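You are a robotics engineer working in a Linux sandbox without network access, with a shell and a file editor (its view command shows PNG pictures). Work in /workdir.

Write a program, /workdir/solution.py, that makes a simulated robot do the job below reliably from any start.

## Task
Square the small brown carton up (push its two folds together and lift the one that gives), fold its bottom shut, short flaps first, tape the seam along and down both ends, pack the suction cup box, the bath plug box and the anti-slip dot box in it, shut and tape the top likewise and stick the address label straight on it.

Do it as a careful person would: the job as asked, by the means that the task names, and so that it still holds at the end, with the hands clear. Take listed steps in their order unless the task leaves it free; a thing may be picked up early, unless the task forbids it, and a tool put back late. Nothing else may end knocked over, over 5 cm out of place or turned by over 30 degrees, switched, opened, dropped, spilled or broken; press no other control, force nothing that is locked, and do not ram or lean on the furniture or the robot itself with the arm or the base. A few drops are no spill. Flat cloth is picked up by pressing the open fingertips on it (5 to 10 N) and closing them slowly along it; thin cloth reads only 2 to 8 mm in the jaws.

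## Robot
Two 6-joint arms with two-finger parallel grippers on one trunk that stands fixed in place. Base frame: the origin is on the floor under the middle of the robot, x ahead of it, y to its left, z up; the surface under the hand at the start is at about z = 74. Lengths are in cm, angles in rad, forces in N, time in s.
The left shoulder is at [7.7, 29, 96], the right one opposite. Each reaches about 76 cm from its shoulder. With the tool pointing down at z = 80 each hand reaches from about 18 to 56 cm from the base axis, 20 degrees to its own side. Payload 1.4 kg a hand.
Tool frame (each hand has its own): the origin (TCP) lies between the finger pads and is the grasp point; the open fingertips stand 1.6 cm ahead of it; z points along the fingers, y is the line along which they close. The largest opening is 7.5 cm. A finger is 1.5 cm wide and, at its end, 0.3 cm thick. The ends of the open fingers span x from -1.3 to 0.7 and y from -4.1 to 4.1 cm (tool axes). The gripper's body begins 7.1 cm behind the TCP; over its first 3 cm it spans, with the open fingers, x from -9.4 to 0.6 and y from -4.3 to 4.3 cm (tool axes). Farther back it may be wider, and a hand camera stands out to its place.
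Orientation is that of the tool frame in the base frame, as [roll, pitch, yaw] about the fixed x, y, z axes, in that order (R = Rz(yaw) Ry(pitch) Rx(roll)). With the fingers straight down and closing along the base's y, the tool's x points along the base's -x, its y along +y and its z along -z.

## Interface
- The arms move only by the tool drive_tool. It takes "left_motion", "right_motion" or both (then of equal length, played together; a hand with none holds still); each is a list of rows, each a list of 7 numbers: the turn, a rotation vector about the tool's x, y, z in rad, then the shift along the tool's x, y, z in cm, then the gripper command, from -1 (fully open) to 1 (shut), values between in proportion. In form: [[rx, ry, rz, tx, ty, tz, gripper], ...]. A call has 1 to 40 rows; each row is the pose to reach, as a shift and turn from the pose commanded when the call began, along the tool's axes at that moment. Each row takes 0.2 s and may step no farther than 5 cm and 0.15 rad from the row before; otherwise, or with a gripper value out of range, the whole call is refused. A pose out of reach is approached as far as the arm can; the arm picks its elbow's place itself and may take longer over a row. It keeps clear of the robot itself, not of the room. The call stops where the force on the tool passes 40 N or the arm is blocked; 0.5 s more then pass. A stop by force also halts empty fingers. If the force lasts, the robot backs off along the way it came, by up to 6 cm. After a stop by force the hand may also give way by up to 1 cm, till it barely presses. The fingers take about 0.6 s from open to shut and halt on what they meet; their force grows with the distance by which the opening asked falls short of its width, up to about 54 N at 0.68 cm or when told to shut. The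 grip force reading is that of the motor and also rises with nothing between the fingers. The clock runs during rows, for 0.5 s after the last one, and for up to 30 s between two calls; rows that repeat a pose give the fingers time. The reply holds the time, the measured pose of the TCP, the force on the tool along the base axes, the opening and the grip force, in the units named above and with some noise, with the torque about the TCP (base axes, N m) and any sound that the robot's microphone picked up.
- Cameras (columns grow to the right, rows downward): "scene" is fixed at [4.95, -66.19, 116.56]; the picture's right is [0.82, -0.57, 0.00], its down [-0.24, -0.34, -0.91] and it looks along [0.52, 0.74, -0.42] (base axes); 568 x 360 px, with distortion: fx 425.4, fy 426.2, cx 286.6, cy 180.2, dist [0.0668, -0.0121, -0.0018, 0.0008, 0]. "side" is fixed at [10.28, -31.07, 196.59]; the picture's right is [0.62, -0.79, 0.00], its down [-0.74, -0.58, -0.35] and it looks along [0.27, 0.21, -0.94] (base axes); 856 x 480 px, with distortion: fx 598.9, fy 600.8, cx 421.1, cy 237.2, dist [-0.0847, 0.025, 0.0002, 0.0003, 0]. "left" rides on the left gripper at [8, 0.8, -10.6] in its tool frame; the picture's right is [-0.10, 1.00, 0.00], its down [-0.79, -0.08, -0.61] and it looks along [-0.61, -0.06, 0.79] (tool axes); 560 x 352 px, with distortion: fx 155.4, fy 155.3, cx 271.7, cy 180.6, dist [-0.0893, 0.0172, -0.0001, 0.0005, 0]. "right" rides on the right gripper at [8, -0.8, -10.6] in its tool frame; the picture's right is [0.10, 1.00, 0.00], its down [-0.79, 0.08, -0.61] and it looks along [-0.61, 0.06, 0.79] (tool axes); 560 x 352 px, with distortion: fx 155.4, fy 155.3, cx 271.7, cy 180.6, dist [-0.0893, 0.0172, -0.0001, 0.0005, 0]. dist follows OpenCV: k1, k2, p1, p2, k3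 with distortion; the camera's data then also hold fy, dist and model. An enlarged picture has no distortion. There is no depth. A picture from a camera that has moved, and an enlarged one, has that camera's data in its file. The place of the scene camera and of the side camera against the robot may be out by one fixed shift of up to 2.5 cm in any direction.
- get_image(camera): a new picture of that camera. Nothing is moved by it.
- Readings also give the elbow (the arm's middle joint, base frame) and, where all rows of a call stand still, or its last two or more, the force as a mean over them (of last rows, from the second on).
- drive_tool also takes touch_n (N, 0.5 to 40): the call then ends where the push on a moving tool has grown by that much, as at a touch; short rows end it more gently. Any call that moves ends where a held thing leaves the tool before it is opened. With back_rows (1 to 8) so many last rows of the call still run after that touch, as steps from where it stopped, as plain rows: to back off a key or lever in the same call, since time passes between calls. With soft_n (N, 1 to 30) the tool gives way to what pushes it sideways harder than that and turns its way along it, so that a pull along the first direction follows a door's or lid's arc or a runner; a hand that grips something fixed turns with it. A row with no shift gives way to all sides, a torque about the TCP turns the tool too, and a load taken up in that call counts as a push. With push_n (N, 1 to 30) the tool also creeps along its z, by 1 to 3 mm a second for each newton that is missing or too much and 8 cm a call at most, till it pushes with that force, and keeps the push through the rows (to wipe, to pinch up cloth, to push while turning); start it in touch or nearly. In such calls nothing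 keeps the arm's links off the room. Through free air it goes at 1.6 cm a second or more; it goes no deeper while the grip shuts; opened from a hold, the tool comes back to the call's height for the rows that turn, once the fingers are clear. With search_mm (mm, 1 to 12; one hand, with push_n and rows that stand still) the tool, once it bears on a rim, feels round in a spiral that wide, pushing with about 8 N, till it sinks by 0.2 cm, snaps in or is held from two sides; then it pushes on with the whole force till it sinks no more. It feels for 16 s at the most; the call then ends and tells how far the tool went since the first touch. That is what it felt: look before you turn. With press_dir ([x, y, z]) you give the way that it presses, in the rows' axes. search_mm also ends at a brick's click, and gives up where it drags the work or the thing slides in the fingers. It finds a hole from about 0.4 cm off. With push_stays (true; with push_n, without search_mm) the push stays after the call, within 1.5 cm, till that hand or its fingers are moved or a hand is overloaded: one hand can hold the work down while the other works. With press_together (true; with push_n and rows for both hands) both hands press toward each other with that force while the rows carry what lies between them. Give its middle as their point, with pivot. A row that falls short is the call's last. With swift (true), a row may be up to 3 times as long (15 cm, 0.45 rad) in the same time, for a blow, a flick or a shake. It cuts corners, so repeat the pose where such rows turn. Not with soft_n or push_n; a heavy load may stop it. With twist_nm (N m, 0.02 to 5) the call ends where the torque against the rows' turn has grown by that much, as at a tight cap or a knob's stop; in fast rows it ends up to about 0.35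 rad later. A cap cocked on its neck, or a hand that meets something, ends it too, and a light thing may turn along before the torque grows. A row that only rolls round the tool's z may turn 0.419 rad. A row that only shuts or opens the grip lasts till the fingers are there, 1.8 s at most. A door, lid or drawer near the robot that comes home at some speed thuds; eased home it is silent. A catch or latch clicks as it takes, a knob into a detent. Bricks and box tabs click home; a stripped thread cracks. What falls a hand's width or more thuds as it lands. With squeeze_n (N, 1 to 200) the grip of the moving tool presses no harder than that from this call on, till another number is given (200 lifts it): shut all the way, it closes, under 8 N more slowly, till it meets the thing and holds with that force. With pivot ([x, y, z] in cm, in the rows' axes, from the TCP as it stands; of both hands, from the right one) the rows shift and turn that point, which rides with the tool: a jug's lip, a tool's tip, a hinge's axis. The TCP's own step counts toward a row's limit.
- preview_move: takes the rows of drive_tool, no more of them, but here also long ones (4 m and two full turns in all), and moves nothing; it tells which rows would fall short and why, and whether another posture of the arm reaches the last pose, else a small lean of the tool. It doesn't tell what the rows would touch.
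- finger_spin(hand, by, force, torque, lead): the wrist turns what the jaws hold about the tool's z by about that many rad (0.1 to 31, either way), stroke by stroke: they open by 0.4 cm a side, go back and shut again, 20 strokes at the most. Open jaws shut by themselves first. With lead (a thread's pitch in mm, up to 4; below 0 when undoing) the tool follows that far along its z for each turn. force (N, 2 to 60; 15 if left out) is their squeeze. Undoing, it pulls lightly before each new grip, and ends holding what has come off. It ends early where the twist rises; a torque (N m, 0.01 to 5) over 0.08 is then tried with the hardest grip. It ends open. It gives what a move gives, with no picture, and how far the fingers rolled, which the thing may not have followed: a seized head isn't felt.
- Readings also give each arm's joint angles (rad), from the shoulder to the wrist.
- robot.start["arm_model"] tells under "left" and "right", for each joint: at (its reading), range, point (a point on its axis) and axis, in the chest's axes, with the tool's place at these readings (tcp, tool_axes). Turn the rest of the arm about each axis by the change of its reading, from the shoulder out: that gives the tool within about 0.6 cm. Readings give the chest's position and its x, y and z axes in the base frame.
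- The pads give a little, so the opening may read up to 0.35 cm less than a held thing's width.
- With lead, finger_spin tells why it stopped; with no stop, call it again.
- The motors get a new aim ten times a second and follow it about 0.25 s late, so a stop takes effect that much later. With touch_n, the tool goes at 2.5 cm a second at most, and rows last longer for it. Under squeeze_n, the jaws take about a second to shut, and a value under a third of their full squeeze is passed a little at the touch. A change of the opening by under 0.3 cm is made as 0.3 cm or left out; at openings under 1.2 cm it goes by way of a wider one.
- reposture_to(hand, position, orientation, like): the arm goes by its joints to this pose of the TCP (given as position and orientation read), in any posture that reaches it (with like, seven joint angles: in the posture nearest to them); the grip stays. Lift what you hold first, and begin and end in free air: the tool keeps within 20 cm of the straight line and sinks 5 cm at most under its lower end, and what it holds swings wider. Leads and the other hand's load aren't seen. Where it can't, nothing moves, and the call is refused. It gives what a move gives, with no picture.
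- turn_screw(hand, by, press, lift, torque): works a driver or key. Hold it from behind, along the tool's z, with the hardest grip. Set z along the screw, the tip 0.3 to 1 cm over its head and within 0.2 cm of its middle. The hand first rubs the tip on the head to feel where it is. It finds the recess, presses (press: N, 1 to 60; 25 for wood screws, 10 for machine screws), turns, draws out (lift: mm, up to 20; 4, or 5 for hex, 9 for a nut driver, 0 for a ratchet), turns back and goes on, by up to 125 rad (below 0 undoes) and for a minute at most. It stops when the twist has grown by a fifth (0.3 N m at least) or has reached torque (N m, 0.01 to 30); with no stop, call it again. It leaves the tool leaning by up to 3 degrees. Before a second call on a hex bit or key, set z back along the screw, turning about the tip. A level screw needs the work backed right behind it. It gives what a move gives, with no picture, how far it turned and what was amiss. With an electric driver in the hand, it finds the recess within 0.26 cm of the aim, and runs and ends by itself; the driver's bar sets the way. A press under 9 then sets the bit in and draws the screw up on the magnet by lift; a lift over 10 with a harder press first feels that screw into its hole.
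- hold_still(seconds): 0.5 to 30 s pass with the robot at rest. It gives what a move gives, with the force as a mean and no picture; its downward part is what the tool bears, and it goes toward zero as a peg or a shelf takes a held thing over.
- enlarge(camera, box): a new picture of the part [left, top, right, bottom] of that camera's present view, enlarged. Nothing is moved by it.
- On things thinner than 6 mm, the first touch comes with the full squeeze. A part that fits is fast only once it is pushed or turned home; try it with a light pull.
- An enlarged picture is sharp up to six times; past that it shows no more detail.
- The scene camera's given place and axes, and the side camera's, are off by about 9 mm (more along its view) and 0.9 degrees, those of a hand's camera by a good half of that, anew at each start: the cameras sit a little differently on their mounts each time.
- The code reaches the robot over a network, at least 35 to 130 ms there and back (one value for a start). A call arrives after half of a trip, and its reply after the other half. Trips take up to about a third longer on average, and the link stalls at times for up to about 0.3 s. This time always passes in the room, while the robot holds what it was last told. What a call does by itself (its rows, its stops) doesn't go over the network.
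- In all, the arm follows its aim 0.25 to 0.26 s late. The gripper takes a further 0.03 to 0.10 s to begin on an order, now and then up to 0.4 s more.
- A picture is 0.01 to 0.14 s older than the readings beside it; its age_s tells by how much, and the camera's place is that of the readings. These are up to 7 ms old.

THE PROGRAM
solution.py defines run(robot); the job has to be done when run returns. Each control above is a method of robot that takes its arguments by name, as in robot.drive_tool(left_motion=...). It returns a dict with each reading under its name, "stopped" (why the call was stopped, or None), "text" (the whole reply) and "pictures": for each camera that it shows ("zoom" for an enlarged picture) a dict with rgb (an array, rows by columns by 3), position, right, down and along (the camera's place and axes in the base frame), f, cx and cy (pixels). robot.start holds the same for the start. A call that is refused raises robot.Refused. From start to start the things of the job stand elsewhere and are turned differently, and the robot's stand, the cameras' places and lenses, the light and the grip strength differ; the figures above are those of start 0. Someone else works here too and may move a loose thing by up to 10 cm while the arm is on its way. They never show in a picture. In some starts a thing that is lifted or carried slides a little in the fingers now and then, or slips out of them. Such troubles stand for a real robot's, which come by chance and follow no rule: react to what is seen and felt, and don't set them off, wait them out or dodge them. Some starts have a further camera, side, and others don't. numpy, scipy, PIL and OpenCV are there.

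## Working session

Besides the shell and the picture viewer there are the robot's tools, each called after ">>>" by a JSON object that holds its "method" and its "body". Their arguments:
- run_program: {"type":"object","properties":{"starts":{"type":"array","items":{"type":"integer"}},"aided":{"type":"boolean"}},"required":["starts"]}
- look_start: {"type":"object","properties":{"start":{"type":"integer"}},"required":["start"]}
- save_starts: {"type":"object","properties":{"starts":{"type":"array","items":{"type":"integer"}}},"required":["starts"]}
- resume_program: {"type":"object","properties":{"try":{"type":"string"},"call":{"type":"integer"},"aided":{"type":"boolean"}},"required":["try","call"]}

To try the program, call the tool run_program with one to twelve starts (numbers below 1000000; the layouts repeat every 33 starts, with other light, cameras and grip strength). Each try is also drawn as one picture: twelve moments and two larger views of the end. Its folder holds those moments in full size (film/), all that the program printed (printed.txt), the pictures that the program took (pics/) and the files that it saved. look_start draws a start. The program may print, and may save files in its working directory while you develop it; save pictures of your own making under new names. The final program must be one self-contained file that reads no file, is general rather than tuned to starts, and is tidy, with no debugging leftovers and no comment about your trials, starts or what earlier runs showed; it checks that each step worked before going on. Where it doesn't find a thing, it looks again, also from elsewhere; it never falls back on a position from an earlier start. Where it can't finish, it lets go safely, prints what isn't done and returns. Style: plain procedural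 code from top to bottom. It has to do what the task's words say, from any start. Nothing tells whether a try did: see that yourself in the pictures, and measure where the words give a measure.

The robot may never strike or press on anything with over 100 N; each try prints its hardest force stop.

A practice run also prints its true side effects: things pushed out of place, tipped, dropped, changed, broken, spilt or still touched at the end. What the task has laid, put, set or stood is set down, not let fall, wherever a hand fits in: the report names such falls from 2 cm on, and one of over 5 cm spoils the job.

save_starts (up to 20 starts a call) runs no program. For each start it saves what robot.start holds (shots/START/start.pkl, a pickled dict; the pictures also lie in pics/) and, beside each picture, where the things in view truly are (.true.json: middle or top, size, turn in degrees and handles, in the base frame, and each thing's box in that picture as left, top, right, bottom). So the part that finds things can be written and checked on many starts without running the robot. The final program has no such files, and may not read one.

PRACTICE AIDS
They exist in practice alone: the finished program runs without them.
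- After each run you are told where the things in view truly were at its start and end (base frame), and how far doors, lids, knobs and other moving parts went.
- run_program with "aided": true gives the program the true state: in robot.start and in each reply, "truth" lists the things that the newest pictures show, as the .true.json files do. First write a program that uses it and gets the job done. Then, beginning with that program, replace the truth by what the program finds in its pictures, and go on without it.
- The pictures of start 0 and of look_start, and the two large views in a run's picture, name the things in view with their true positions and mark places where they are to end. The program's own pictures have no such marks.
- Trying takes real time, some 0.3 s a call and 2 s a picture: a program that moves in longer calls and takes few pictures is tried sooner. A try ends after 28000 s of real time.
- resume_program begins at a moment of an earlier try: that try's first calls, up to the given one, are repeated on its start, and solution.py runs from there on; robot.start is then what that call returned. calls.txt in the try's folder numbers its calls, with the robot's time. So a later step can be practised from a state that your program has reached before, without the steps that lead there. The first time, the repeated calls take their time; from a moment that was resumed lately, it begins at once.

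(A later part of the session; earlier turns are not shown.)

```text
truly, at the start (base frame, cm): small brown carton middle [37.7, -6.7, 74.2], turned -75.0 degrees; suction cup box middle [31.9, 16.7, 75.8], turned 71.0 degrees; small brown carton inside top [33.4, -7.9, 81.8], turned -75.0 degrees; bath plug box middle [32.3, 31.9, 75.5], turned 20.0 degrees; anti-slip dot box middle [44.8, 26.1, 75.3], turned -98.0 degrees; address label middle [56.5, 19.2, 81.5], turned -105.0 degrees; small brown carton left bottom flap middle [28.6, -5.5, 74.8], turned to 0.0 degrees (shut 90.0, open 0.0); small brown carton front bottom flap middle [29.2, -9.0, 74.2], turned to 0.0 degrees (shut 90.0, open 0.0); small brown carton left wall middle [36.8, -3.3, 74.8], turned to 2.0 degrees (shut 90.0, open 0.0); small brown carton back bottom flap middle [33.0, -23.5, 75.1], turned to 0.0 degrees (shut 90.0, open 0.0); small brown carton back wall middle [41.6, -21.2, 75.1], turned to 178.0 degrees (shut 90.0, open 0.0); small brown carton left top flap middle [45.0, -1.1, 74.8], turned to 0.0 degrees (shut 90.0, open 0.0); small brown carton front top flap middle [46.3, -4.4, 74.2], turned to 0.0 degrees (shut 90.0, open 0.0); small brown carton right bottom flap middle [34.3, -26.8, 74.4], turned to -0.0 degrees (shut 90.0, open 0.0); small brown carton right wall middle [42.5, -24.6, 74.4], turned to 2.0 degrees (shut 90.0, open 0.0); small brown carton back top flap middle [50.2, -18.9, 75.1], turned to 0.0 degrees (shut 90.0, open 0.0)
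truly, at the end (base frame, cm): small brown carton middle [43.9, -5.4, 79.2], turned -37.0 degrees; address label middle [38.1, -14.0, 84.5], turned -128.0 degrees; small brown carton back top flap middle [37.3, -14.9, 84.3], turned to 90.3 degrees (shut 90.0, open 0.0); small brown carton back wall middle [35.0, -17.9, 79.2], turned to 91.6 degrees (shut 90.0, open 0.0); small brown carton right top flap middle [45.3, -16.2, 83.9], turned to 90.0 degrees (shut 90.0, open 0.0); small brown carton left top flap middle [33.6, -7.2, 83.9], turned to 90.0 degrees (shut 90.0, open 0.0); small brown carton right wall middle [48.4, -18.4, 79.2], turned to 88.4 degrees (shut 90.0, open 0.0); blue tape gun middle [46.3, -45.9, 76.9], turned 13.0 degrees; small brown carton front top flap middle [41.6, -8.5, 84.3], turned to 90.3 degrees (shut 90.0, open 0.0); door lever middle [5.7, 54.3, 102.1], turned to -0.0 degrees (shut 0.0, open 40.0); small brown carton left wall middle [30.5, -5.0, 79.2], turned to 88.4 degrees (shut 90.0, open 0.0); spare tape roll middle [60.1, 45.0, 76.4], turned -178.0 degrees; label feeder middle [59.7, 18.3, 77.7], turned -105.0 degrees; spare tape roll middle [68.5, 34.3, 76.4], turned -178.0 degrees
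truly, parts that move: small brown carton left bottom flap turns from 90 (shut) to 0 (open) degrees: 0 at the start, 0 to 163.5 on the way, 90 at the end; small brown carton front bottom flap turns from 90 (shut) to 0 (open) degrees: 0 at the start, -3 to 90.6 on the way, 90.2 at the end; small brown carton left wall turns from 90 (shut) to 0 (open) degrees: 2 at the start, 2 to 135 on the way, 88.4 at the end; small brown carton back bottom flap turns from 90 (shut) to 0 (open) degrees: 0 at the start, -17.6 to 90.6 on the way, 90 at the end; small brown carton back wall turns from 90 (shut) to 0 (open) degrees: 178 at the start, 45 to 178 on the way, 91.6 at the end; small brown carton left top flap turns from 90 (shut) to 0 (open) degrees: 0 at the start, 0 to 149.6 on the way, 90 at the end; small brown carton front top flap turns from 90 (shut) to 0 (open) degrees: 0 at the start, -8.3 to 90.3 on the way, 90.3 at the end; small brown carton right bottom flap turns from 90 (shut) to 0 (open) degrees: -0 at the start, -0 to 163.7 on the way, 89.9 at the end
Could not pack the bath plug box: the bath plug box was moved.
Could not get clear: the right hand finds no free way.
Could not pack the bath plug box: the right hand finds no free way.
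Could not get clear: the right hand was stopped on its way.
Could not pack the bath plug box: the fingers missed the bath plug box.
The carton is packed, taped and labelled.

start 424: the program ran to its end; ended at 1198 s after 656 calls; force stops 0; side effects: none; picture: runs/102_start424/film.png
truly, at the start (base frame, cm): suction cup box middle [38.7, 3.8, 75.8], turned -83.0 degrees; small brown carton inside top [42.0, -16.1, 81.8], turned -76.0 degrees; bath plug box middle [49.5, 8.9, 75.5], turned 81.0 degrees; anti-slip dot box middle [47.4, 25.7, 75.3], turned -51.0 degrees; address label middle [60.2, 8.3, 81.5], turned -57.0 degrees; small brown carton left bottom flap middle [37.2, -13.7, 74.8], turned to 0.0 degrees (shut 90.0, open 0.0); small brown carton front bottom flap middle [37.7, -17.2, 74.2], turned to 0.0 degrees (shut 90.0, open 0.0); small brown carton left wall middle [45.4, -11.6, 74.8], turned to 2.0 degrees (shut 90.0, open 0.0); small brown carton back bottom flap middle [41.3, -31.8, 75.1], turned to 0.0 degrees (shut 90.0, open 0.0); small brown carton right bottom flap middle [42.6, -35.1, 74.4], turned to -0.0 degrees (shut 90.0, open 0.0); small brown carton back wall middle [49.9, -29.6, 75.1], turned to 178.0 degrees (shut 90.0, open 0.0); small brown carton left top flap middle [53.7, -9.6, 74.8], turned to 0.0 degrees (shut 90.0, open 0.0); label feeder middle [62.9, 10.1, 77.7], turned -57.0 degrees; small brown carton front top flap middle [54.9, -12.9, 74.2], turned to 0.0 degrees (shut 90.0, open 0.0); door lever middle [17.7, 46.9, 102.1], turned to -0.0 degrees (shut 0.0, open 40.0); small brown carton right wall middle [50.8, -33.0, 74.4], turned to 2.0 degrees (shut 90.0, open 0.0)
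truly, at the end (base frame, cm): small brown carton middle [46.0, -1.5, 79.2], turned -33.0 degrees; address label middle [40.7, -10.8, 84.5], turned -122.0 degrees; door lever middle [17.7, 46.9, 102.1], turned to -0.0 degrees (shut 0.0, open 40.0); small brown carton back top flap middle [40.3, -11.5, 84.3], turned to 90.3 degrees (shut 90.0, open 0.0); small brown carton back wall middle [38.2, -14.8, 79.2], turned to 92.6 degrees (shut 90.0, open 0.0); small brown carton right top flap middle [48.2, -12.2, 83.9], turned to 90.0 degrees (shut 90.0, open 0.0); small brown carton left top flap middle [36.0, -4.0, 83.9], turned to 90.0 degrees (shut 90.0, open 0.0); small brown carton back bottom flap middle [40.3, -11.5, 74.2], turned to 90.0 degrees (shut 90.0, open 0.0); small brown carton right wall middle [51.5, -14.2, 79.2], turned to 87.4 degrees (shut 90.0, open 0.0); small brown carton front top flap middle [43.9, -4.7, 84.3], turned to 90.2 degrees (shut 90.0, open 0.0); small brown carton left wall middle [32.7, -2.1, 79.2], turned to 87.4 degrees (shut 90.0, open 0.0); blue tape gun middle [53.7, -52.9, 76.9], turned 2.0 degrees; label feeder middle [62.9, 10.1, 77.7], turned -57.0 degrees
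truly, parts that move: small brown carton left bottom flap turns from 90 (shut) to 0 (open) degrees: 0 at the start, 0 to 164.1 on the way, 89.7 at the end; small brown carton front bottom flap turns from 90 (shut) to 0 (open) degrees: 0 at the start, -2.1 to 90.5 on the way, 90.2 at the end; small brown carton left wall turns from 90 (shut) to 0 (open) degrees: 2 at the start, 2 to 135 on the way, 87.4 at the end; small brown carton back bottom flap turns from 90 (shut) to 0 (open) degrees: 0 at the start, -8.6 to 90.5 on the way, 90 at the end; small brown carton right bottom flap turns from 90 (shut) to 0 (open) degrees: -0 at the start, -0.4 to 164.1 on the way, 89.9 at the end; small brown carton back wall turns from 90 (shut) to 0 (open) degrees: 178 at the start, 45 to 178 on the way, 92.6 at the end; small brown carton left top flap turns from 90 (shut) to 0 (open) degrees: 0 at the start, 0 to 149.2 on the way, 90 at the end; small brown carton front top flap turns from 90 (shut) to 0 (open) degrees: 0 at the start, -8.8 to 90.3 on the way, 90.2 at the end
Could not fold the short bottom flaps: the bath plug box slipped from the fingers.
The carton is packed, taped and labelled.

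start 425: the program ran to its end; ended at 1257 s after 720 calls; force stops 0; side effects: none; picture: runs/102_start425/film.png
truly, at the start (base frame, cm): suction cup box middle [42.1, 5.3, 75.8], turned 12.0 degrees; small brown carton inside top [30.6, -12.4, 81.8], turned -157.0 degrees; bath plug box middle [51.4, 0.4, 75.5], turned 47.0 degrees; anti-slip dot box middle [53.4, 16.5, 75.3], turned -87.0 degrees; address label middle [61.6, -12.2, 81.5], turned -139.0 degrees; door lever middle [47.4, 50.1, 102.1], turned to -0.0 degrees (shut 0.0, open 40.0); door middle [25.9, 69.3, 99.9], turned to 0.0 degrees (shut 0.0, open 100.0); small brown carton left wall middle [35.6, -15.1, 74.8], turned to 2.0 degrees (shut 90.0, open 0.0); small brown carton left bottom flap middle [32.2, -7.3, 74.8], turned to 0.0 degrees (shut 90.0, open 0.0); small brown carton front bottom flap middle [28.8, -8.4, 74.2], turned to 0.0 degrees (shut 90.0, open 0.0); small brown carton back wall middle [18.6, -22.5, 75.1], turned to 178.0 degrees (shut 90.0, open 0.0); small brown carton left top flap middle [38.9, -22.9, 74.8], turned to 0.0 degrees (shut 90.0, open 0.0); small brown carton front top flap middle [35.9, -24.7, 74.2], turned to 0.0 degrees (shut 90.0, open 0.0); small brown carton back bottom flap middle [15.0, -14.3, 75.1], turned to 0.0 degrees (shut 90.0, open 0.0); small brown carton back top flap middle [22.1, -30.6, 75.1], turned to 0.0 degrees (shut 90.0, open 0.0); small brown carton right bottom flap middle [12.0, -16.1, 74.4], turned to -0.0 degrees (shut 90.0, open 0.0)
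truly, at the end (base frame, cm): small brown carton middle [41.5, -1.7, 79.2], turned -29.0 degrees; small brown carton inside top [37.8, -8.4, 74.8], turned -29.0 degrees; address label middle [37.1, -11.0, 84.5], turned -118.0 degrees; door lever middle [47.4, 50.1, 102.1], turned to -0.0 degrees (shut 0.0, open 40.0); leaflet middle [47.3, -42.3, 87.3], turned -132.0 degrees; small brown carton back top flap middle [36.2, -11.9, 84.3], turned to 90.2 degrees (shut 90.0, open 0.0); small brown carton back wall middle [34.3, -15.3, 79.2], turned to 91.3 degrees (shut 90.0, open 0.0); small brown carton right top flap middle [44.3, -12.1, 83.9], turned to 89.9 degrees (shut 90.0, open 0.0); small brown carton left top flap middle [31.5, -4.8, 83.9], turned to 89.9 degrees (shut 90.0, open 0.0); small brown carton front top flap middle [39.7, -5.0, 84.3], turned to 90.2 degrees (shut 90.0, open 0.0); small brown carton left wall middle [28.2, -3.0, 79.2], turned to 88.7 degrees (shut 90.0, open 0.0); blue tape gun middle [8.4, -52.9, 76.9], turned -26.0 degrees; door middle [25.9, 69.3, 99.9], turned to 0.0 degrees (shut 0.0, open 100.0); label feeder middle [63.8, -14.7, 77.7], turned -139.0 degrees
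truly, parts that move: door lever turns from 0 (shut) to 40 (open) degrees: -0 at the start, -0 to -0 on the way, -0 at the end; door turns from 0 (shut) to 100 (open) degrees: 0 at the start, 0 to 0 on the way, 0 at the end; small brown carton left wall turns from 90 (shut) to 0 (open) degrees: 2 at the start, 2 to 135 on the way, 88.7 at the end; small brown carton left bottom flap turns from 90 (shut) to 0 (open) degrees: 0 at the start, 0 to 162.8 on the way, 89.9 at the end; small brown carton front bottom flap turns from 90 (shut) to 0 (open) degrees: 0 at the start, -4.2 to 90.5 on the way, 90.2 at the end; small brown carton back wall turns from 90 (shut) to 0 (open) degrees: 178 at the start, 45 to 178 on the way, 91.3 at the end; small brown carton left top flap turns from 90 (shut) to 0 (open) degrees: 0 at the start, -1.4 to 149.3 on the way, 89.9 at the end; small brown carton front top flap turns from 90 (shut) to 0 (open) degrees: 0 at the start, -6.4 to 90.3 on the way, 90.2 at the end
The carton is packed, taped and labelled.

start 426: the program ran to its end; ended at 1111 s after 607 calls; force stops 1, the hardest at 40 N; side effects: none; picture: runs/102_start426/film.png
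truly, at the start (base frame, cm): suction cup box middle [35.6, 8.1, 75.8], turned -62.0 degrees; small brown carton inside top [45.5, -9.9, 81.8], turned -96.0 degrees; bath plug box middle [50.1, 12.6, 75.5], turned 33.0 degrees; anti-slip dot box middle [43.4, 26.3, 75.3], turned 134.0 degrees; address label middle [68.2, 12.9, 81.5], turned -55.0 degrees; small brown carton front bottom flap middle [41.1, -9.5, 74.2], turned to 0.0 degrees (shut 90.0, open 0.0); small brown carton left bottom flap middle [41.8, -6.0, 74.8], turned to 0.0 degrees (shut 90.0, open 0.0); small brown carton back bottom flap middle [39.6, -24.4, 75.1], turned to 0.0 degrees (shut 90.0, open 0.0); small brown carton right bottom flap middle [39.7, -27.9, 74.4], turned to -0.0 degrees (shut 90.0, open 0.0); small brown carton left wall middle [50.3, -6.9, 74.8], turned to 2.0 degrees (shut 90.0, open 0.0); small brown carton back wall middle [48.5, -25.3, 75.1], turned to 178.0 degrees (shut 90.0, open 0.0); small brown carton right wall middle [48.1, -28.8, 74.4], turned to 2.0 degrees (shut 90.0, open 0.0); label feeder middle [70.9, 14.8, 77.7], turned -55.0 degrees; small brown carton left top flap middle [58.7, -7.7, 74.8], turned to 0.0 degrees (shut 90.0, open 0.0); small brown carton front top flap middle [58.8, -11.2, 74.2], turned to 0.0 degrees (shut 90.0, open 0.0); spare tape roll middle [65.9, 40.7, 76.4], turned -176.0 degrees
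truly, at the end (base frame, cm): small brown carton middle [44.0, -2.6, 79.2], turned -34.0 degrees; address label middle [38.4, -11.8, 84.5], turned -124.0 degrees; small brown carton back top flap middle [38.1, -12.5, 84.3], turned to 90.3 degrees (shut 90.0, open 0.0); small brown carton back wall middle [36.0, -15.7, 79.2], turned to 92.1 degrees (shut 90.0, open 0.0); small brown carton right top flap middle [46.1, -13.3, 83.9], turned to 89.9 degrees (shut 90.0, open 0.0); small brown carton left top flap middle [33.9, -5.0, 83.9], turned to 90.0 degrees (shut 90.0, open 0.0); small brown carton right wall middle [49.3, -15.4, 79.2], turned to 87.9 degrees (shut 90.0, open 0.0); small brown carton front top flap middle [41.9, -5.8, 84.3], turned to 90.2 degrees (shut 90.0, open 0.0); small brown carton back bottom flap middle [38.1, -12.5, 74.2], turned to 90.0 degrees (shut 90.0, open 0.0); small brown carton left wall middle [30.7, -3.0, 79.2], turned to 87.9 degrees (shut 90.0, open 0.0); blue tape gun middle [56.4, -49.3, 76.9], turned -3.0 degrees; spare tape roll middle [65.9, 40.7, 76.4], turned -176.0 degrees
truly, parts that move: small brown carton front bottom flap turns from 90 (shut) to 0 (open) degrees: 0 at the start, -1.9 to 90.6 on the way, 90 at the end; small brown carton left bottom flap turns from 90 (shut) to 0 (open) degrees: 0 at the start, 0 to 164.3 on the way, 89.9 at the end; small brown carton back bottom flap turns from 90 (shut) to 0 (open) degrees: 0 at the start, -7.8 to 90.6 on the way, 90 at the end; small brown carton right bottom flap turns from 90 (shut) to 0 (open) degrees: -0 at the start, -0.1 to 164.1 on the way, 89.9 at the end; small brown carton left wall turns from 90 (shut) to 0 (open) degrees: 2 at the start, 2 to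 135 on the way, 87.9 at the end; small brown carton back wall turns from 90 (shut) to 0 (open) degrees: 178 at the start, 45 to 178 on the way, 92.1 at the end; small brown carton right wall turns from 90 (shut) to 0 (open) degrees: 2 at the start, 2 to 135 on the way, 87.9 at the end; small brown carton left top flap turns from 90 (shut) to 0 (open) degrees: 0 at the start, 0 to 149.2 on the way, 90 at the end
The carton is packed, taped and labelled.

start 427: the program ran to its end; ended at 997 s after 593 calls; force stops 0; side effects: none; picture: runs/102_start427/film.png
truly, at the start (base frame, cm): suction cup box middle [37.6, 27.2, 75.8], turned 68.0 degrees; small brown carton inside top [38.6, -7.8, 81.8], turned -95.0 degrees; bath plug box middle [58.7, 11.9, 75.5], turned 73.0 degrees; anti-slip dot box middle [46.9, 22.9, 75.3], turned -89.0 degrees; address label middle [70.6, 5.2, 81.5], turned -79.0 degrees; small brown carton left bottom flap middle [34.8, -4.0, 74.8], turned to 0.0 degrees (shut 90.0, open 0.0); small brown carton front bottom flap middle [34.1, -7.4, 74.2], turned to 0.0 degrees (shut 90.0, open 0.0); small brown carton back bottom flap middle [32.9, -22.4, 75.1], turned to 0.0 degrees (shut 90.0, open 0.0); door lever middle [16.5, 46.3, 102.1], turned to -0.0 degrees (shut 0.0, open 40.0); small brown carton left wall middle [43.3, -4.7, 74.8], turned to 2.0 degrees (shut 90.0, open 0.0); small brown carton right bottom flap middle [33.0, -25.9, 74.4], turned to -0.0 degrees (shut 90.0, open 0.0); small brown carton back wall middle [41.8, -23.1, 75.1], turned to 178.0 degrees (shut 90.0, open 0.0); small brown carton right wall middle [41.5, -26.6, 74.4], turned to 2.0 degrees (shut 90.0, open 0.0); small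 brown carton left top flap middle [51.8, -5.4, 74.8], turned to 0.0 degrees (shut 90.0, open 0.0); small brown carton front top flap middle [51.9, -8.9, 74.2], turned to 0.0 degrees (shut 90.0, open 0.0); small brown carton back top flap middle [50.6, -23.9, 75.1], turned to 0.0 degrees (shut 90.0, open 0.0)
truly, at the end (base frame, cm): small brown carton middle [45.1, -5.9, 79.2], turned -39.0 degrees; address label middle [38.5, -14.2, 84.5], turned -129.0 degrees; door lever middle [16.5, 46.3, 102.1], turned to -0.0 degrees (shut 0.0, open 40.0); small brown carton back top flap middle [38.2, -15.1, 84.3], turned to 90.3 degrees (shut 90.0, open 0.0); small brown carton back wall middle [35.8, -18.1, 79.2], turned to 91.3 degrees (shut 90.0, open 0.0); small brown carton right top flap middle [46.2, -16.7, 83.9], turned to 90.0 degrees (shut 90.0, open 0.0); small brown carton left top flap middle [34.8, -7.3, 83.9], turned to 90.0 degrees (shut 90.0, open 0.0); small brown carton right wall middle [49.2, -19.0, 79.2], turned to 88.7 degrees (shut 90.0, open 0.0); small brown carton front top flap middle [42.8, -8.9, 84.3], turned to 90.2 degrees (shut 90.0, open 0.0); small brown carton left wall middle [31.7, -5.0, 79.2], turned to 88.7 degrees (shut 90.0, open 0.0); leaflet middle [71.0, -26.9, 87.3], turned -97.0 degrees
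truly, parts that move: small brown carton left bottom flap turns from 90 (shut) to 0 (open) degrees: 0 at the start, 0 to 164.1 on the way, 89.9 at the end; small brown carton front bottom flap turns from 90 (shut) to 0 (open) degrees: 0 at the start, -11.1 to 90.5 on the way, 90 at the end; small brown carton back bottom flap turns from 90 (shut) to 0 (open) degrees: 0 at the start, -8.9 to 90.5 on the way, 90 at the end; door lever turns from 0 (shut) to 40 (open) degrees: -0 at the start, -0 to -0 on the way, -0 at the end; small brown carton left wall turns from 90 (shut) to 0 (open) degrees: 2 at the start, 2 to 135 on the way, 88.7 at the end; small brown carton right bottom flap turns from 90 (shut) to 0 (open) degrees: -0 at the start, -0 to 165 on the way, 89.9 at the end; small brown carton back wall turns from 90 (shut) to 0 (open) degrees: 178 at the start, 45 to 178 on the way, 91.3 at the end; small brown carton right wall turns from 90 (shut) to 0 (open) degrees: 2 at the start, 2 to 135 on the way, 88.7 at the end
Could not pack the anti-slip dot box: the anti-slip dot box slipped from the fingers.
The carton is packed, taped and labelled.

start 428: the program ran to its end; ended at 1192 s after 645 calls; force stops 0; side effects: none; picture: runs/102_start428/film.png
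truly, at the start (base frame, cm): suction cup box middle [45.8, 5.9, 75.8], turned -5.0 degrees; small brown carton inside top [42.6, -16.9, 81.8], turned -78.0 degrees; bath plug box middle [55.3, 19.9, 75.5], turned -82.0 degrees; anti-slip dot box middle [49.3, 34.0, 75.3], turned -49.0 degrees; address label middle [67.9, 12.2, 81.5], turned -102.0 degrees; small brown carton left bottom flap middle [37.9, -14.3, 74.8], turned to 0.0 degrees (shut 90.0, open 0.0); small brown carton front bottom flap middle [38.3, -17.8, 74.2], turned to 0.0 degrees (shut 90.0, open 0.0); small brown carton left wall middle [46.2, -12.6, 74.8], turned to 2.0 degrees (shut 90.0, open 0.0); small brown carton back bottom flap middle [41.4, -32.5, 75.1], turned to 0.0 degrees (shut 90.0, open 0.0); small brown carton left top flap middle [54.5, -10.8, 74.8], turned to 0.0 degrees (shut 90.0, open 0.0); small brown carton front top flap middle [55.7, -14.1, 74.2], turned to 0.0 degrees (shut 90.0, open 0.0); small brown carton back wall middle [50.1, -30.7, 75.1], turned to 178.0 degrees (shut 90.0, open 0.0); small brown carton right bottom flap middle [42.5, -35.8, 74.4], turned to -0.0 degrees (shut 90.0, open 0.0); small brown carton right wall middle [50.8, -34.1, 74.4], turned to 2.0 degrees (shut 90.0, open 0.0); small brown carton back top flap middle [58.8, -28.8, 75.1], turned to 0.0 degrees (shut 90.0, open 0.0); door lever middle [19.2, 50.4, 102.1], turned to -0.0 degrees (shut 0.0, open 40.0)
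truly, at the end (base frame, cm): small brown carton middle [45.7, -0.7, 79.2], turned -31.0 degrees; address label middle [40.2, -10.0, 84.5], turned -121.0 degrees; door lever middle [19.2, 50.4, 102.1], turned to -0.0 degrees (shut 0.0, open 40.0); small brown carton back top flap middle [40.2, -10.8, 84.3], turned to 90.3 degrees (shut 90.0, open 0.0); small brown carton back wall middle [38.2, -14.1, 79.2], turned to 92.5 degrees (shut 90.0, open 0.0); small brown carton right top flap middle [48.2, -11.3, 83.9], turned to 90.0 degrees (shut 90.0, open 0.0); small brown carton left top flap middle [35.8, -3.4, 83.9], turned to 90.0 degrees (shut 90.0, open 0.0); small brown carton left wall middle [32.4, -1.5, 79.2], turned to 87.5 degrees (shut 90.0, open 0.0); small brown carton back bottom flap middle [40.2, -10.8, 74.2], turned to 90.0 degrees (shut 90.0, open 0.0); small brown carton right wall middle [51.5, -13.2, 79.2], turned to 87.5 degrees (shut 90.0, open 0.0); small brown carton front top flap middle [43.7, -3.9, 84.3], turned to 90.2 degrees (shut 90.0, open 0.0); blue tape gun middle [60.0, -51.3, 76.9], turned -12.0 degrees
truly, parts that move: small brown carton left bottom flap turns from 90 (shut) to 0 (open) degrees: 0 at the start, 0 to 163.6 on the way, 89.7 at the end; small brown carton front bottom flap turns from 90 (shut) to 0 (open) degrees: 0 at the start, -4 to 90.5 on the way, 90.2 at the end; small brown carton left wall turns from 90 (shut) to 0 (open) degrees: 2 at the start, 2 to 135 on the way, 87.5 at the end; small brown carton back bottom flap turns from 90 (shut) to 0 (open) degrees: 0 at the start, -7.6 to 90.6 on the way, 90 at the end; small brown carton left top flap turns from 90 (shut) to 0 (open) degrees: 0 at the start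, 0 to 149.4 on the way, 90 at the end; small brown carton front top flap turns from 90 (shut) to 0 (open) degrees: 0 at the start, -7.4 to 90.3 on the way, 90.2 at the end; small brown carton back wall turns from 90 (shut) to 0 (open) degrees: 178 at the start, 45 to 178 on the way, 92.5 at the end; small brown carton right bottom flap turns from 90 (shut) to 0 (open) degrees: -0 at the start, -0 to 166.6 on the way, 89.9 at the end
Could not pack the anti-slip dot box: the left hand finds no free way.
The carton is packed, taped and labelled.

start 429: the program ran to its end; ended at 1062 s after 626 calls; force stops 0; side effects: none; picture: runs/102_start429/film.png
truly, at the start (base frame, cm): suction cup box middle [30.2, 14.2, 75.8], turned -61.0 degrees; small brown carton inside top [39.8, -7.0, 81.8], turned -87.0 degrees; bath plug box middle [47.3, 17.1, 75.5], turned 116.0 degrees; anti-slip dot box middle [32.8, 26.1, 75.3], turned 164.0 degrees; address label middle [60.8, 14.3, 81.5], turned -78.0 degrees; small brown carton left bottom flap middle [35.6, -3.7, 74.8], turned to 0.0 degrees (shut 90.0, open 0.0); small brown carton front bottom flap middle [35.4, -7.3, 74.2], turned to 0.0 degrees (shut 90.0, open 0.0); small brown carton back bottom flap middle [36.1, -22.2, 75.1], turned to 0.0 degrees (shut 90.0, open 0.0); small brown carton left wall middle [44.1, -3.3, 74.8], turned to 2.0 degrees (shut 90.0, open 0.0); small brown carton right bottom flap middle [36.6, -25.7, 74.4], turned to -0.0 degrees (shut 90.0, open 0.0); small brown carton back wall middle [44.9, -21.8, 75.1], turned to 178.0 degrees (shut 90.0, open 0.0); small brown carton left top flap middle [52.6, -2.9, 74.8], turned to 0.0 degrees (shut 90.0, open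 0.0); small brown carton right wall middle [45.1, -25.3, 74.4], turned to 2.0 degrees (shut 90.0, open 0.0); small brown carton front top flap middle [53.1, -6.4, 74.2], turned to 0.0 degrees (shut 90.0, open 0.0); label feeder middle [64.1, 15.0, 77.7], turned -78.0 degrees; small brown carton back top flap middle [53.8, -21.4, 75.1], turned to 0.0 degrees (shut 90.0, open 0.0)
truly, at the end (base frame, cm): small brown carton middle [42.8, -2.2, 79.2], turned -45.0 degrees; address label middle [35.8, -9.8, 84.5], turned -136.0 degrees; small brown carton back top flap middle [35.0, -10.7, 84.3], turned to 90.3 degrees (shut 90.0, open 0.0); small brown carton back wall middle [32.3, -13.4, 79.2], turned to 92.6 degrees (shut 90.0, open 0.0); small brown carton right top flap middle [42.6, -13.1, 83.9], turned to 90.0 degrees (shut 90.0, open 0.0); small brown carton right wall middle [45.4, -15.8, 79.2], turned to 87.4 degrees (shut 90.0, open 0.0); door lever middle [5.4, 51.3, 102.1], turned to -0.0 degrees (shut 0.0, open 40.0); small brown carton front top flap middle [40.1, -4.8, 84.3], turned to 90.2 degrees (shut 90.0, open 0.0); small brown carton back bottom flap middle [35.0, -10.7, 74.2], turned to 90.0 degrees (shut 90.0, open 0.0); small brown carton left top flap middle [32.5, -2.4, 83.9], turned to 90.0 degrees (shut 90.0, open 0.0); small brown carton left wall middle [29.7, 0.2, 79.2], turned to 87.4 degrees (shut 90.0, open 0.0); blue tape gun middle [55.9, -48.0, 76.9], turned 12.0 degrees; spare tape roll middle [60.0, 42.9, 76.4], turned -177.0 degrees; label feeder middle [64.1, 15.0, 77.7], turned -78.0 degrees; spare tape roll middle [68.6, 32.4, 76.4], turned -177.0 degrees
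truly, parts that move: small brown carton left bottom flap turns from 90 (shut) to 0 (open) degrees: 0 at the start, 0 to 163.2 on the way, 89.9 at the end; small brown carton front bottom flap turns from 90 (shut) to 0 (open) degrees: 0 at the start, -2.9 to 90.7 on the way, 90 at the end; small brown carton back bottom flap turns from 90 (shut) to 0 (open) degrees: 0 at the start, -9.3 to 90.7 on the way, 90 at the end; small brown carton left wall turns from 90 (shut) to 0 (open) degrees: 2 at the start, 2 to 135 on the way, 87.4 at the end; small brown carton right bottom flap turns from 90 (shut) to 0 (open) degrees: -0 at the start, -0 to 163 on the way, 89.9 at the end; small brown carton back wall turns from 90 (shut) to 0 (open) degrees: 178 at the start, 45 to 178 on the way, 92.6 at the end; small brown carton left top flap turns from 90 (shut) to 0 (open) degrees: 0 at the start, 0 to 149.4 on the way, 90 at the end; small brown carton right wall turns from 90 (shut) to 0 (open) degrees: 2 at the start, 2 to 135 on the way, 87.4 at the end
Could not pack the anti-slip dot box: the anti-slip dot box slipped from the fingers.
The carton is packed, taped and labelled.
```

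```bash
cd /workdir && cat src/70_label.py; for s in 418 419 422; do echo $s; ls runs/102_start$s/pics/*.png | wc -l; done; cat v/mont.py
```

```text
# ---------------------------------------------------------------- the label
# The label's frame: origin in its middle, x from its free end into the feeder, z out of its printed face.

LABEL_LONG, LABEL_WIDE, FEEDER_HIGH = 10.0, 6.0, 7.5
LABEL_HELD = 1.4  # so much of its end lies between the fingers
DABS = list(product((1, -1), (15, 0, 30, -15), (0, 20, -20, 40, -40)))  # the ways round and the leans of the hand that presses it on


def feeder_shape(numbers):
    L = on_table(numbers, FEEDER_HIGH)
    return [block(L @ frame(None, (0, 0, 0.02)), (LABEL_LONG, LABEL_WIDE, 0.04), "white"), block(L @ frame(None, (3.77, 0, -FEEDER_HIGH / 2)), (10.6, 11.7, FEEDER_HIGH), "dark")]


def label_grip(sign, lean, swing, straight=False):
    """Tool pose on the label's end, which it bends by `lean` until the label is free and lies straight."""
    z = vec(cos(swing), sin(swing), 0)
    return frame(turn((0, 1, 0), 0 if straight else lean), (LABEL_HELD - LABEL_LONG / 2, 0, 0)) @ tool((0, 0, 0), z, sign * cross(UP, z), TIP)


def laying(P, key, rise):
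    """The left hand while the label's far end is at its place P and the label rises to the fingers at an angle."""
    start = vec(LABEL_HELD - LABEL_LONG / 2, 0, 0)
    lifted = vec(LABEL_LONG / 2, 0, 0) + (LABEL_LONG - LABEL_HELD) * vec(-cos(rise), 0, sin(rise))
    return P @ shifted(label_grip(key[0], 30, key[2]), lifted - start)


def dabbing(P, key, along, height=0.0):
    """The right hand's fingertips side by side on the label."""
    return P @ tool((along, 0, height), (-sin(key[1]), sin(key[2]), -cos(key[1])), (key[0], 0, 0), TIP)


def dabbing_room(P, key, far, near):
    return min(2.0, *[margin("right", dabbing(P, key, along, height), far, near, 4.0) for along, height in ((4.5, 0), (-4.5, 0), (4.5, 6))])


def label_places(C, far, near):
    """The places for the label on the carton's top, square to its edges, where the right hand can press it on; with a liking each."""
    places = [(seam_frame(C) @ frame(turn(UP, yaw), (0, across, 0)), liking) for yaw, across, liking in ((180, 3.1, 0), (180, -3.1, -0.3), (-90, 0, -1))]
    return [(P, liking) for P, liking in places if any(dabbing_room(P, key, far, near) > 0.3 for key in DABS)]


def plan_laying(C, key):
    """The worth of the best place for a label in the left fingers, and that place."""
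    far, near = fixtures(), packed(carton_blocks(C, 90, [90] * 4))
    options = [(min(2.0, *[margin("left", laying(P, key, rise), far, near, 1.2) for rise in (8, 50, 80)]), liking, P) for P, liking in label_places(C, far, near)]
    return max([(spare + liking, P) for spare, liking, P in options if spare > 0], key=lambda option: option[0], default=(-99, None))


def labelling_room(C, _):
    return min(plan_laying(C, (sign, 0, 0))[0] for sign in (1, -1)) + 1


def label_shows(robot, L):
    return shows(robot, "white", at(L, list(product(np.linspace(-3.5, 4, 9), (-2.5, -1.2, 0, 1.2, 2.5), [0.1]))))


def take_label(robot):
    """Pinch the label's free end with the left hand and peel it off its feeder."""
    make_workable(robot, [labelling_room])
    look(robot, "feeder")
    L, far, near = on_table(numbers_of("feeder"), FEEDER_HIGH), room("feeder"), packed(parts_of("feeder")[1:])

    def peeling(key):
        return [shifted(L @ label_grip(*key), UP * up - L[:3, 0] * back) for up, back in ((0, 4), (0, 0), (2, 0), (5, 1), (10, 5))]

    def worth(key):
        spare = min(2.0, *[margin("left", T, far, near, 3.0) for T in peeling(key)])
        return min(spare, plan_laying(carton()[0], key)[0]) - key[1] / 40 - abs(key[2]) / 30 if spare > 0 else -99

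    key = max(product((1, -1), (15, 25, 35, 45, 55), (0, 15, -15, 30, -30)), key=worth)
    log("! label", key, float(worth(key)))  #DEV
    if worth(key) < -9:
        raise Failed("the label or its place is out of reach")
    make_way(robot, "left", *peeling(key))
    travel(robot, "left", peeling(key)[0], gap_command(3))
    confirm(robot, "feeder")
    L = on_table(numbers_of("feeder"), FEEDER_HIGH)
    settle(robot, "left", peeling(key)[1])
    set_grip(robot, "left", SHUT, 5)
    state(robot, "pinched", ["left"]); tr(robot, "address"); snap(robot, "pinched", L[:3, 3], 12, ("scene", "left"))  #DEV
    S["load"]["left"] = np.array([(*at(inv(label_grip(*key, True)), (x, y, 0)), 1.2) for x in (-2, 1, 4) for y in (-2, 2)])
    move(robot, "left", *peeling(key)[2:], cm=0.7)
    tr(robot, "address"); snap(robot, "peeled", L[:3, 3] + UP * 5, 14, ("scene", "left"))  #DEV
    if np.median(label_shows(robot, L) or [0]) > 0.4:
        del S["load"]["left"]
        raise Failed("the label stays on its feeder")
    S["label's grip"] = key


def stick_label(robot):
    """Lay the label's far end on the carton, hold it down with the right fingertips, let go and press it on all along."""
    if "left" not in S["load"]:
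        raise Failed("the label is lost")
    look(robot, "carton")
    key, far, near = S["label's grip"], room("carton"), packed(parts_of("carton"))
    P = plan_laying(carton()[0], key)[1]
    if P is None:
        raise Failed("the label's place is out of reach")

    def worth(press):
        spare = dabbing_room(P, press, far, near)
        if spare > -1:
            spare = min(spare, between(balls("left", laying(P, key, 8), 1.2), balls("right", dabbing(P, press, 0), 2.0)))
        return spare - (abs(press[1] - 15) + abs(press[2])) / 40

    def dab(along):
        return [dabbing(P, press, along, 1.5), dabbing(P, press, along), bearing("right", dabbing(P, press, along), -UP * 7)]

    press, on_top = max(DABS, key=worth), inv(seam_frame(carton()[0])) @ P
    make_way(robot, "left", laying(P, key, 30))
    travel(robot, "left", shifted(laying(P, key, 30), UP * 4))
    confirm(robot, "carton")
    P = seam_frame(carton()[0]) @ on_top
    tr(robot, "address"); snap(robot, "over", P[:3, 3], 14)  #DEV
    settle(robot, "left", shifted(laying(P, key, 30), UP * 2.5))
    move(robot, "left", *[laying(P, key, rise) for rise in (30, 20, 10)], cm=0.6)
    tr(robot, "address"); snap(robot, "laid", P[:3, 3], 14)  #DEV
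    travel(robot, "right", dabbing(P, press, 3.5, 3), gap_command(2))
    move(robot, "right", *dab(3.5), cm=0.8)
    move(robot, "right", *dab(3.5)[::-1], *dab(0.5), cm=0.8)
    del S["load"]["left"]
    set_grip(robot, "left", gap_command(1.3))
    move(robot, "left", shifted(laying(P, key, 10), UP * 0.5 - P[:3, 0] * 4), cm=0.6)
    withdraw(robot, "left")
    move(robot, "right", *dab(0.5)[::-1])
    set_grip(robot, "right", gap_command(3.6))
    for along in (-2, -4.2, 0, 2, 4.2):
        move(robot, "right", *dab(along), cm=0.8)
        move(robot, "right", *dab(along)[::-1], cm=0.8)
    move(robot, "right", dabbing(P, press, 4.2, 6))
    tr(robot, "address"); snap(robot, "done", P[:3, 3], 14, ("scene", "right")); log("want", P[:3, 3], yaw_of(P[:3, 0]))  #DEV
    if max(label_shows(robot, P), default=1) < 0.3:
        raise Failed("the label is not on the carton")
418
317
419
487
422
342
import sys,cv2,numpy as np
ims=[cv2.imread(p) for p in sys.argv[2:]]
W=760
ims=[cv2.resize(i,(W,int(i.shape[0]*W/i.shape[1])),interpolation=cv2.INTER_CUBIC) for i in ims]
H=max(i.shape[0] for i in ims)
ims=[np.pad(i,((0,H-i.shape[0]),(0,0),(0,0))) for i in ims]
if len(ims)%2: ims.append(ims[0]*0)
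cv2.imwrite(sys.argv[1],np.vstack([np.hstack(ims[i:i+2]) for i in range(0,len(ims),2)]))
```

```bash
cd /workdir && for s in 418 422; do echo == $s; awk '{printf "%s:%s%s ", $1, int($2), substr($4,1,1)}' runs/102_start$s/calls.txt | tr ' ' '\n' | tail -175 | tr '\n' ' '; echo; ls runs/102_start$s/pics/*.png | sed 's/.*\///; s/.png//' | sort -n | tail -130 | tr '\n' ' '; echo; done
```

```text
== 418
500:872d 501:872g 502:872g 503:872g 504:876g 505:884d 506:884g 507:884g 508:884g 509:886d 510:888d 511:889d 512:891d 513:892d 514:893d 515:894d 516:897d 517:899d 518:904d 519:906d 520:912d 521:914d 522:915d 523:915d 524:919d 525:920d 526:921d 527:925d 528:927d 529:929d 530:936d 531:938d 532:940d 533:941d 534:941g 535:941g 536:941g 537:943g 538:952d 539:952g 540:952g 541:952g 542:952g 543:954d 544:955d 545:957d 546:958d 547:958g 548:959g 549:959g 550:960d 551:962d 552:964d 553:965d 554:965g 555:965g 556:965g 557:966g 558:976d 559:976g 560:976g 561:976g 562:976g 563:978d 564:979d 565:980d 566:985d 567:985g 568:985g 569:985g 570:985g 571:986d 572:991d 573:994d 574:998d 575:1003d 576:1003g 577:1003g 578:1003g 579:1003g 580:1021d 581:1021g 582:1025d 583:1025g 584:1028d 585:1028g 586:1034d 587:1034g 588:1038d 589:1038g 590:1039d 591:1042d 592:1043d 593:1048d 594:1052d 595:1052g 596:1052g 597:1052g 598:1052g 599:1071d 600:1071g 601:1075d 602:1075g 603:1078d 604:1078g 605:1084d 606:1084g 607:1088d 608:1088g 609:1089d 610:1091d 611:1093d 612:1098d 613:1102d 614:1102g 615:1102g 616:1102g 617:1102g 618:1116d 619:1116g 620:1121d 621:1121g 622:1123d 623:1123g 624:1129d 625:1129g 626:1133d 627:1133g 628:1134d 629:1136d 630:1138d 631:1143d 632:1147d 633:1147g 634:1147g 635:1147g 636:1148g 637:1163d 638:1163g 639:1168d 640:1168g 641:1170d 642:1170g 643:1176d 644:1176g 645:1179d 646:1179g 647:1180d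 648:1182d 649:1184d 650:1189d 651:1194d 652:1194g 653:1194g 654:1194g 655:1194g 656:1211d 657:1211g 658:1216d 659:1216g 660:1218d 661:1218g 662:1224d 663:1224g 664:1228d 665:1228g 666:1229d 667:1232d 668:1233d 669:1238d 670:1242d 671:1242g 672:1242g 673:1242g 674:1243g 
407_scene 408_right 409_left 410_side 415_scene 416_right 417_side 418_left 424_scene 425_right 426_left 427_side 430_scene 431_right 432_left 433_side 441_scene 442_right 443_left 444_side 454_scene 455_right 456_left 457_side 460_scene 461_right 462_left 463_side 469_scene 470_right 471_left 472_side 480_scene 481_left 482_side 483_right 487_scene 488_right 489_left 490_side 502_scene 503_right 504_left 505_side 507_scene 508_right 509_left 510_side 517_scene 518_left 519_side 522_scene 523_left 524_side 525_right 527_scene 528_right 529_side 556_scene 557_left 558_side 559_right 561_scene 562_right 563_left 564_side 569_scene 570_right 571_side 576_scene 577_right 578_left 579_side 581_scene 582_right 583_left 584_side 589_scene 590_right 591_left 592_side 598_scene 599_right 600_left 601_side 603_left 605_left 607_left 609_left 611_left 617_scene 618_right 619_left 620_side 622_left 624_left 626_left 628_left 630_left 636_scene 637_right 638_left 639_side 641_left 643_left 645_left 647_left 649_left 655_scene 656_right 657_left 658_side 660_left 662_left 664_left 666_left 668_left 674_scene 675_right 676_left 677_side 679_left 681_left 683_left 685_left 687_left 693_scene 694_right 695_left 696_side 
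== 422
571:1063g 572:1063g 573:1063g 574:1067g 575:1075d 576:1075g 577:1075g 578:1075g 579:1077d 580:1079d 581:1080d 582:1082d 583:1083d 584:1084d 585:1084d 586:1085d 587:1088d 588:1090d 589:1095d 590:1098d 591:1104d 592:1106d 593:1106d 594:1107d 595:1108d 596:1111d 597:1112d 598:1114d 599:1118d 600:1120d 601:1122d 602:1130d 603:1132d 604:1133d 605:1134d 606:1134g 607:1134g 608:1134g 609:1138g 610:1146d 611:1146g 612:1146g 613:1146g 614:1146g 615:1148d 616:1149d 617:1150d 618:1152d 619:1154d 620:1154g 621:1154g 622:1154g 623:1154g 624:1156d 625:1158d 626:1159d 627:1160d 628:1160g 629:1160g 630:1161g 631:1161g 632:1167d 633:1167g 634:1170d 635:1170g 636:1175d 637:1175g 638:1177d 639:1177g 640:1180d 641:1180g 642:1181d 643:1184d 644:1188d 645:1193d 646:1198d 647:1198g 648:1198g 649:1198g 650:1198g 651:1212d 652:1212g 653:1216d 654:1216g 655:1218d 656:1218g 657:1223d 658:1223g 659:1226d 660:1226g 661:1227d 662:1230d 663:1233d 664:1238d 665:1242d 666:1243g 667:1243g 668:1243g 669:1243g 670:1256d 671:1256g 672:1259d 673:1260g 674:1262d 675:1262g 676:1267d 677:1267g 678:1270d 679:1271g 680:1271d 681:1274d 682:1277d 683:1282d 684:1287d 685:1287g 686:1287g 687:1287g 688:1287g 689:1301d 690:1301g 691:1305d 692:1305g 693:1307d 694:1307g 695:1313d 696:1313g 697:1316d 698:1316g 699:1317d 700:1319d 701:1322d 702:1327d 703:1332d 704:1332g 705:1332g 706:1333g 707:1333g 708:1347d 709:1348g 710:1351d 711:1351g 712:1354d 713:1354g 714:1359d 715:1359g 716:1362d 717:1363g 718:1363d 719:1366d 720:1369d 721:1374d 722:1379d 723:1379g 724:1379g 725:1379g 726:1379g 727:1393d 728:1394g 729:1397d 730:1397g 731:1400d 732:1400g 733:1405d 734:1405g 735:1408d 736:1408g 737:1409d 738:1412d 739:1415d 740:1420d 741:1425d 742:1425g 743:1425g 744:1425g 745:1425g 
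477_side 479_scene 480_right 481_left 482_side 487_scene 488_right 489_side 494_scene 495_right 496_left 497_side 499_left 502_scene 503_right 504_left 505_side 512_scene 513_right 514_left 515_side 525_scene 526_right 527_left 528_side 531_scene 532_right 533_left 534_side 540_scene 541_right 542_left 543_side 551_scene 552_left 553_side 554_right 557_scene 558_right 559_left 560_side 572_scene 573_right 574_left 575_side 577_right 579_scene 580_right 581_left 582_side 589_scene 590_left 591_side 594_scene 595_left 596_side 597_right 599_scene 600_right 601_side 630_scene 631_left 632_side 633_right 635_scene 636_right 637_left 638_side 644_scene 645_right 646_left 647_side 652_scene 653_right 654_left 655_side 657_right 659_left 661_right 663_right 665_left 671_scene 672_right 673_left 674_side 676_right 678_right 680_right 682_left 684_right 690_scene 691_right 692_left 693_side 695_right 697_right 699_right 701_left 703_right 709_scene 710_right 711_left 712_side 714_right 716_right 718_right 720_left 722_right 728_scene 729_right 730_left 731_side 733_right 735_right 737_right 739_left 741_right 747_scene 748_right 749_left 750_side 752_right 754_right 756_right 758_left 760_right 766_scene 767_right 768_left 769_side 
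```

```bash
cd /workdir && cat > v/m3.py <<'E'
import sys,cv2,numpy as np
d='runs/%s/pics/'%sys.argv[1]
ims=[]
for n in sys.argv[2:]:
    im=cv2.resize(cv2.imread(d+n+'.png'),(560,340),interpolation=cv2.INTER_AREA); cv2.putText(im,n,(4,16),0,0.55,(0,255,255),2); ims.append(im)
while len(ims)%3: ims.append(ims[0]*0)
cv2.imwrite('v/a.jpg',np.vstack([np.hstack(ims[i:i+3]) for i in range(0,len(ims),3)]))
E
python v/m3.py 102_start418 581_scene 583_left 589_scene 591_left 592_side 601_side 603_left 605_left 607_left
```

```text
(no output)
```

View /workdir/v/a.jpg

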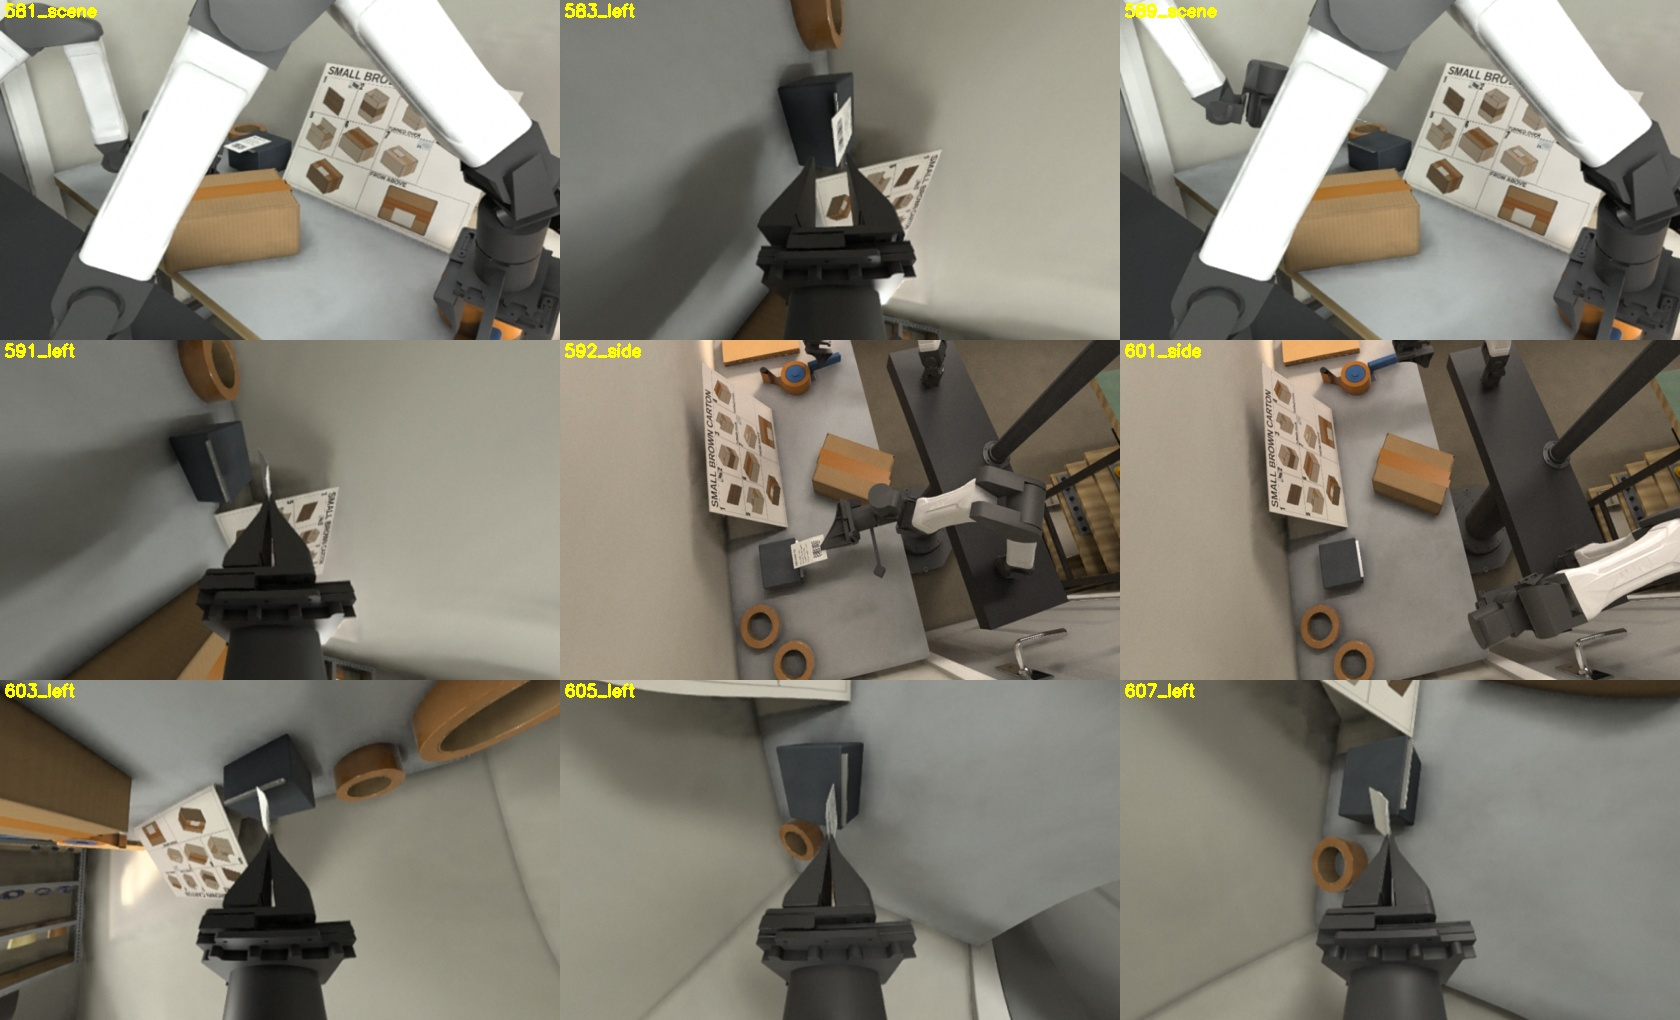

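```bash
cd /workdir && python v/m3.py 102_start422 000_side 633_right 647_side 655_side 659_left 665_left; ls runs/102_start422/pics/*side.png | sed 's/.*\///; s/_side.png//' | sort -n | tr '\n' ' '
```

```text
000 005 031 036 046 066 072 081 090 096 101 106 123 129 138 146 167 174 186 199 204 213 217 223 233 245 254 269 274 281 290 295 303 308 313 342 349 358 363 372 377 382 390 399 408 423 437 442 453 461 477 482 489 497 505 515 528 534 543 553 560 575 582 591 596 601 632 638 647 655 674 693 712 731 750 769 
```

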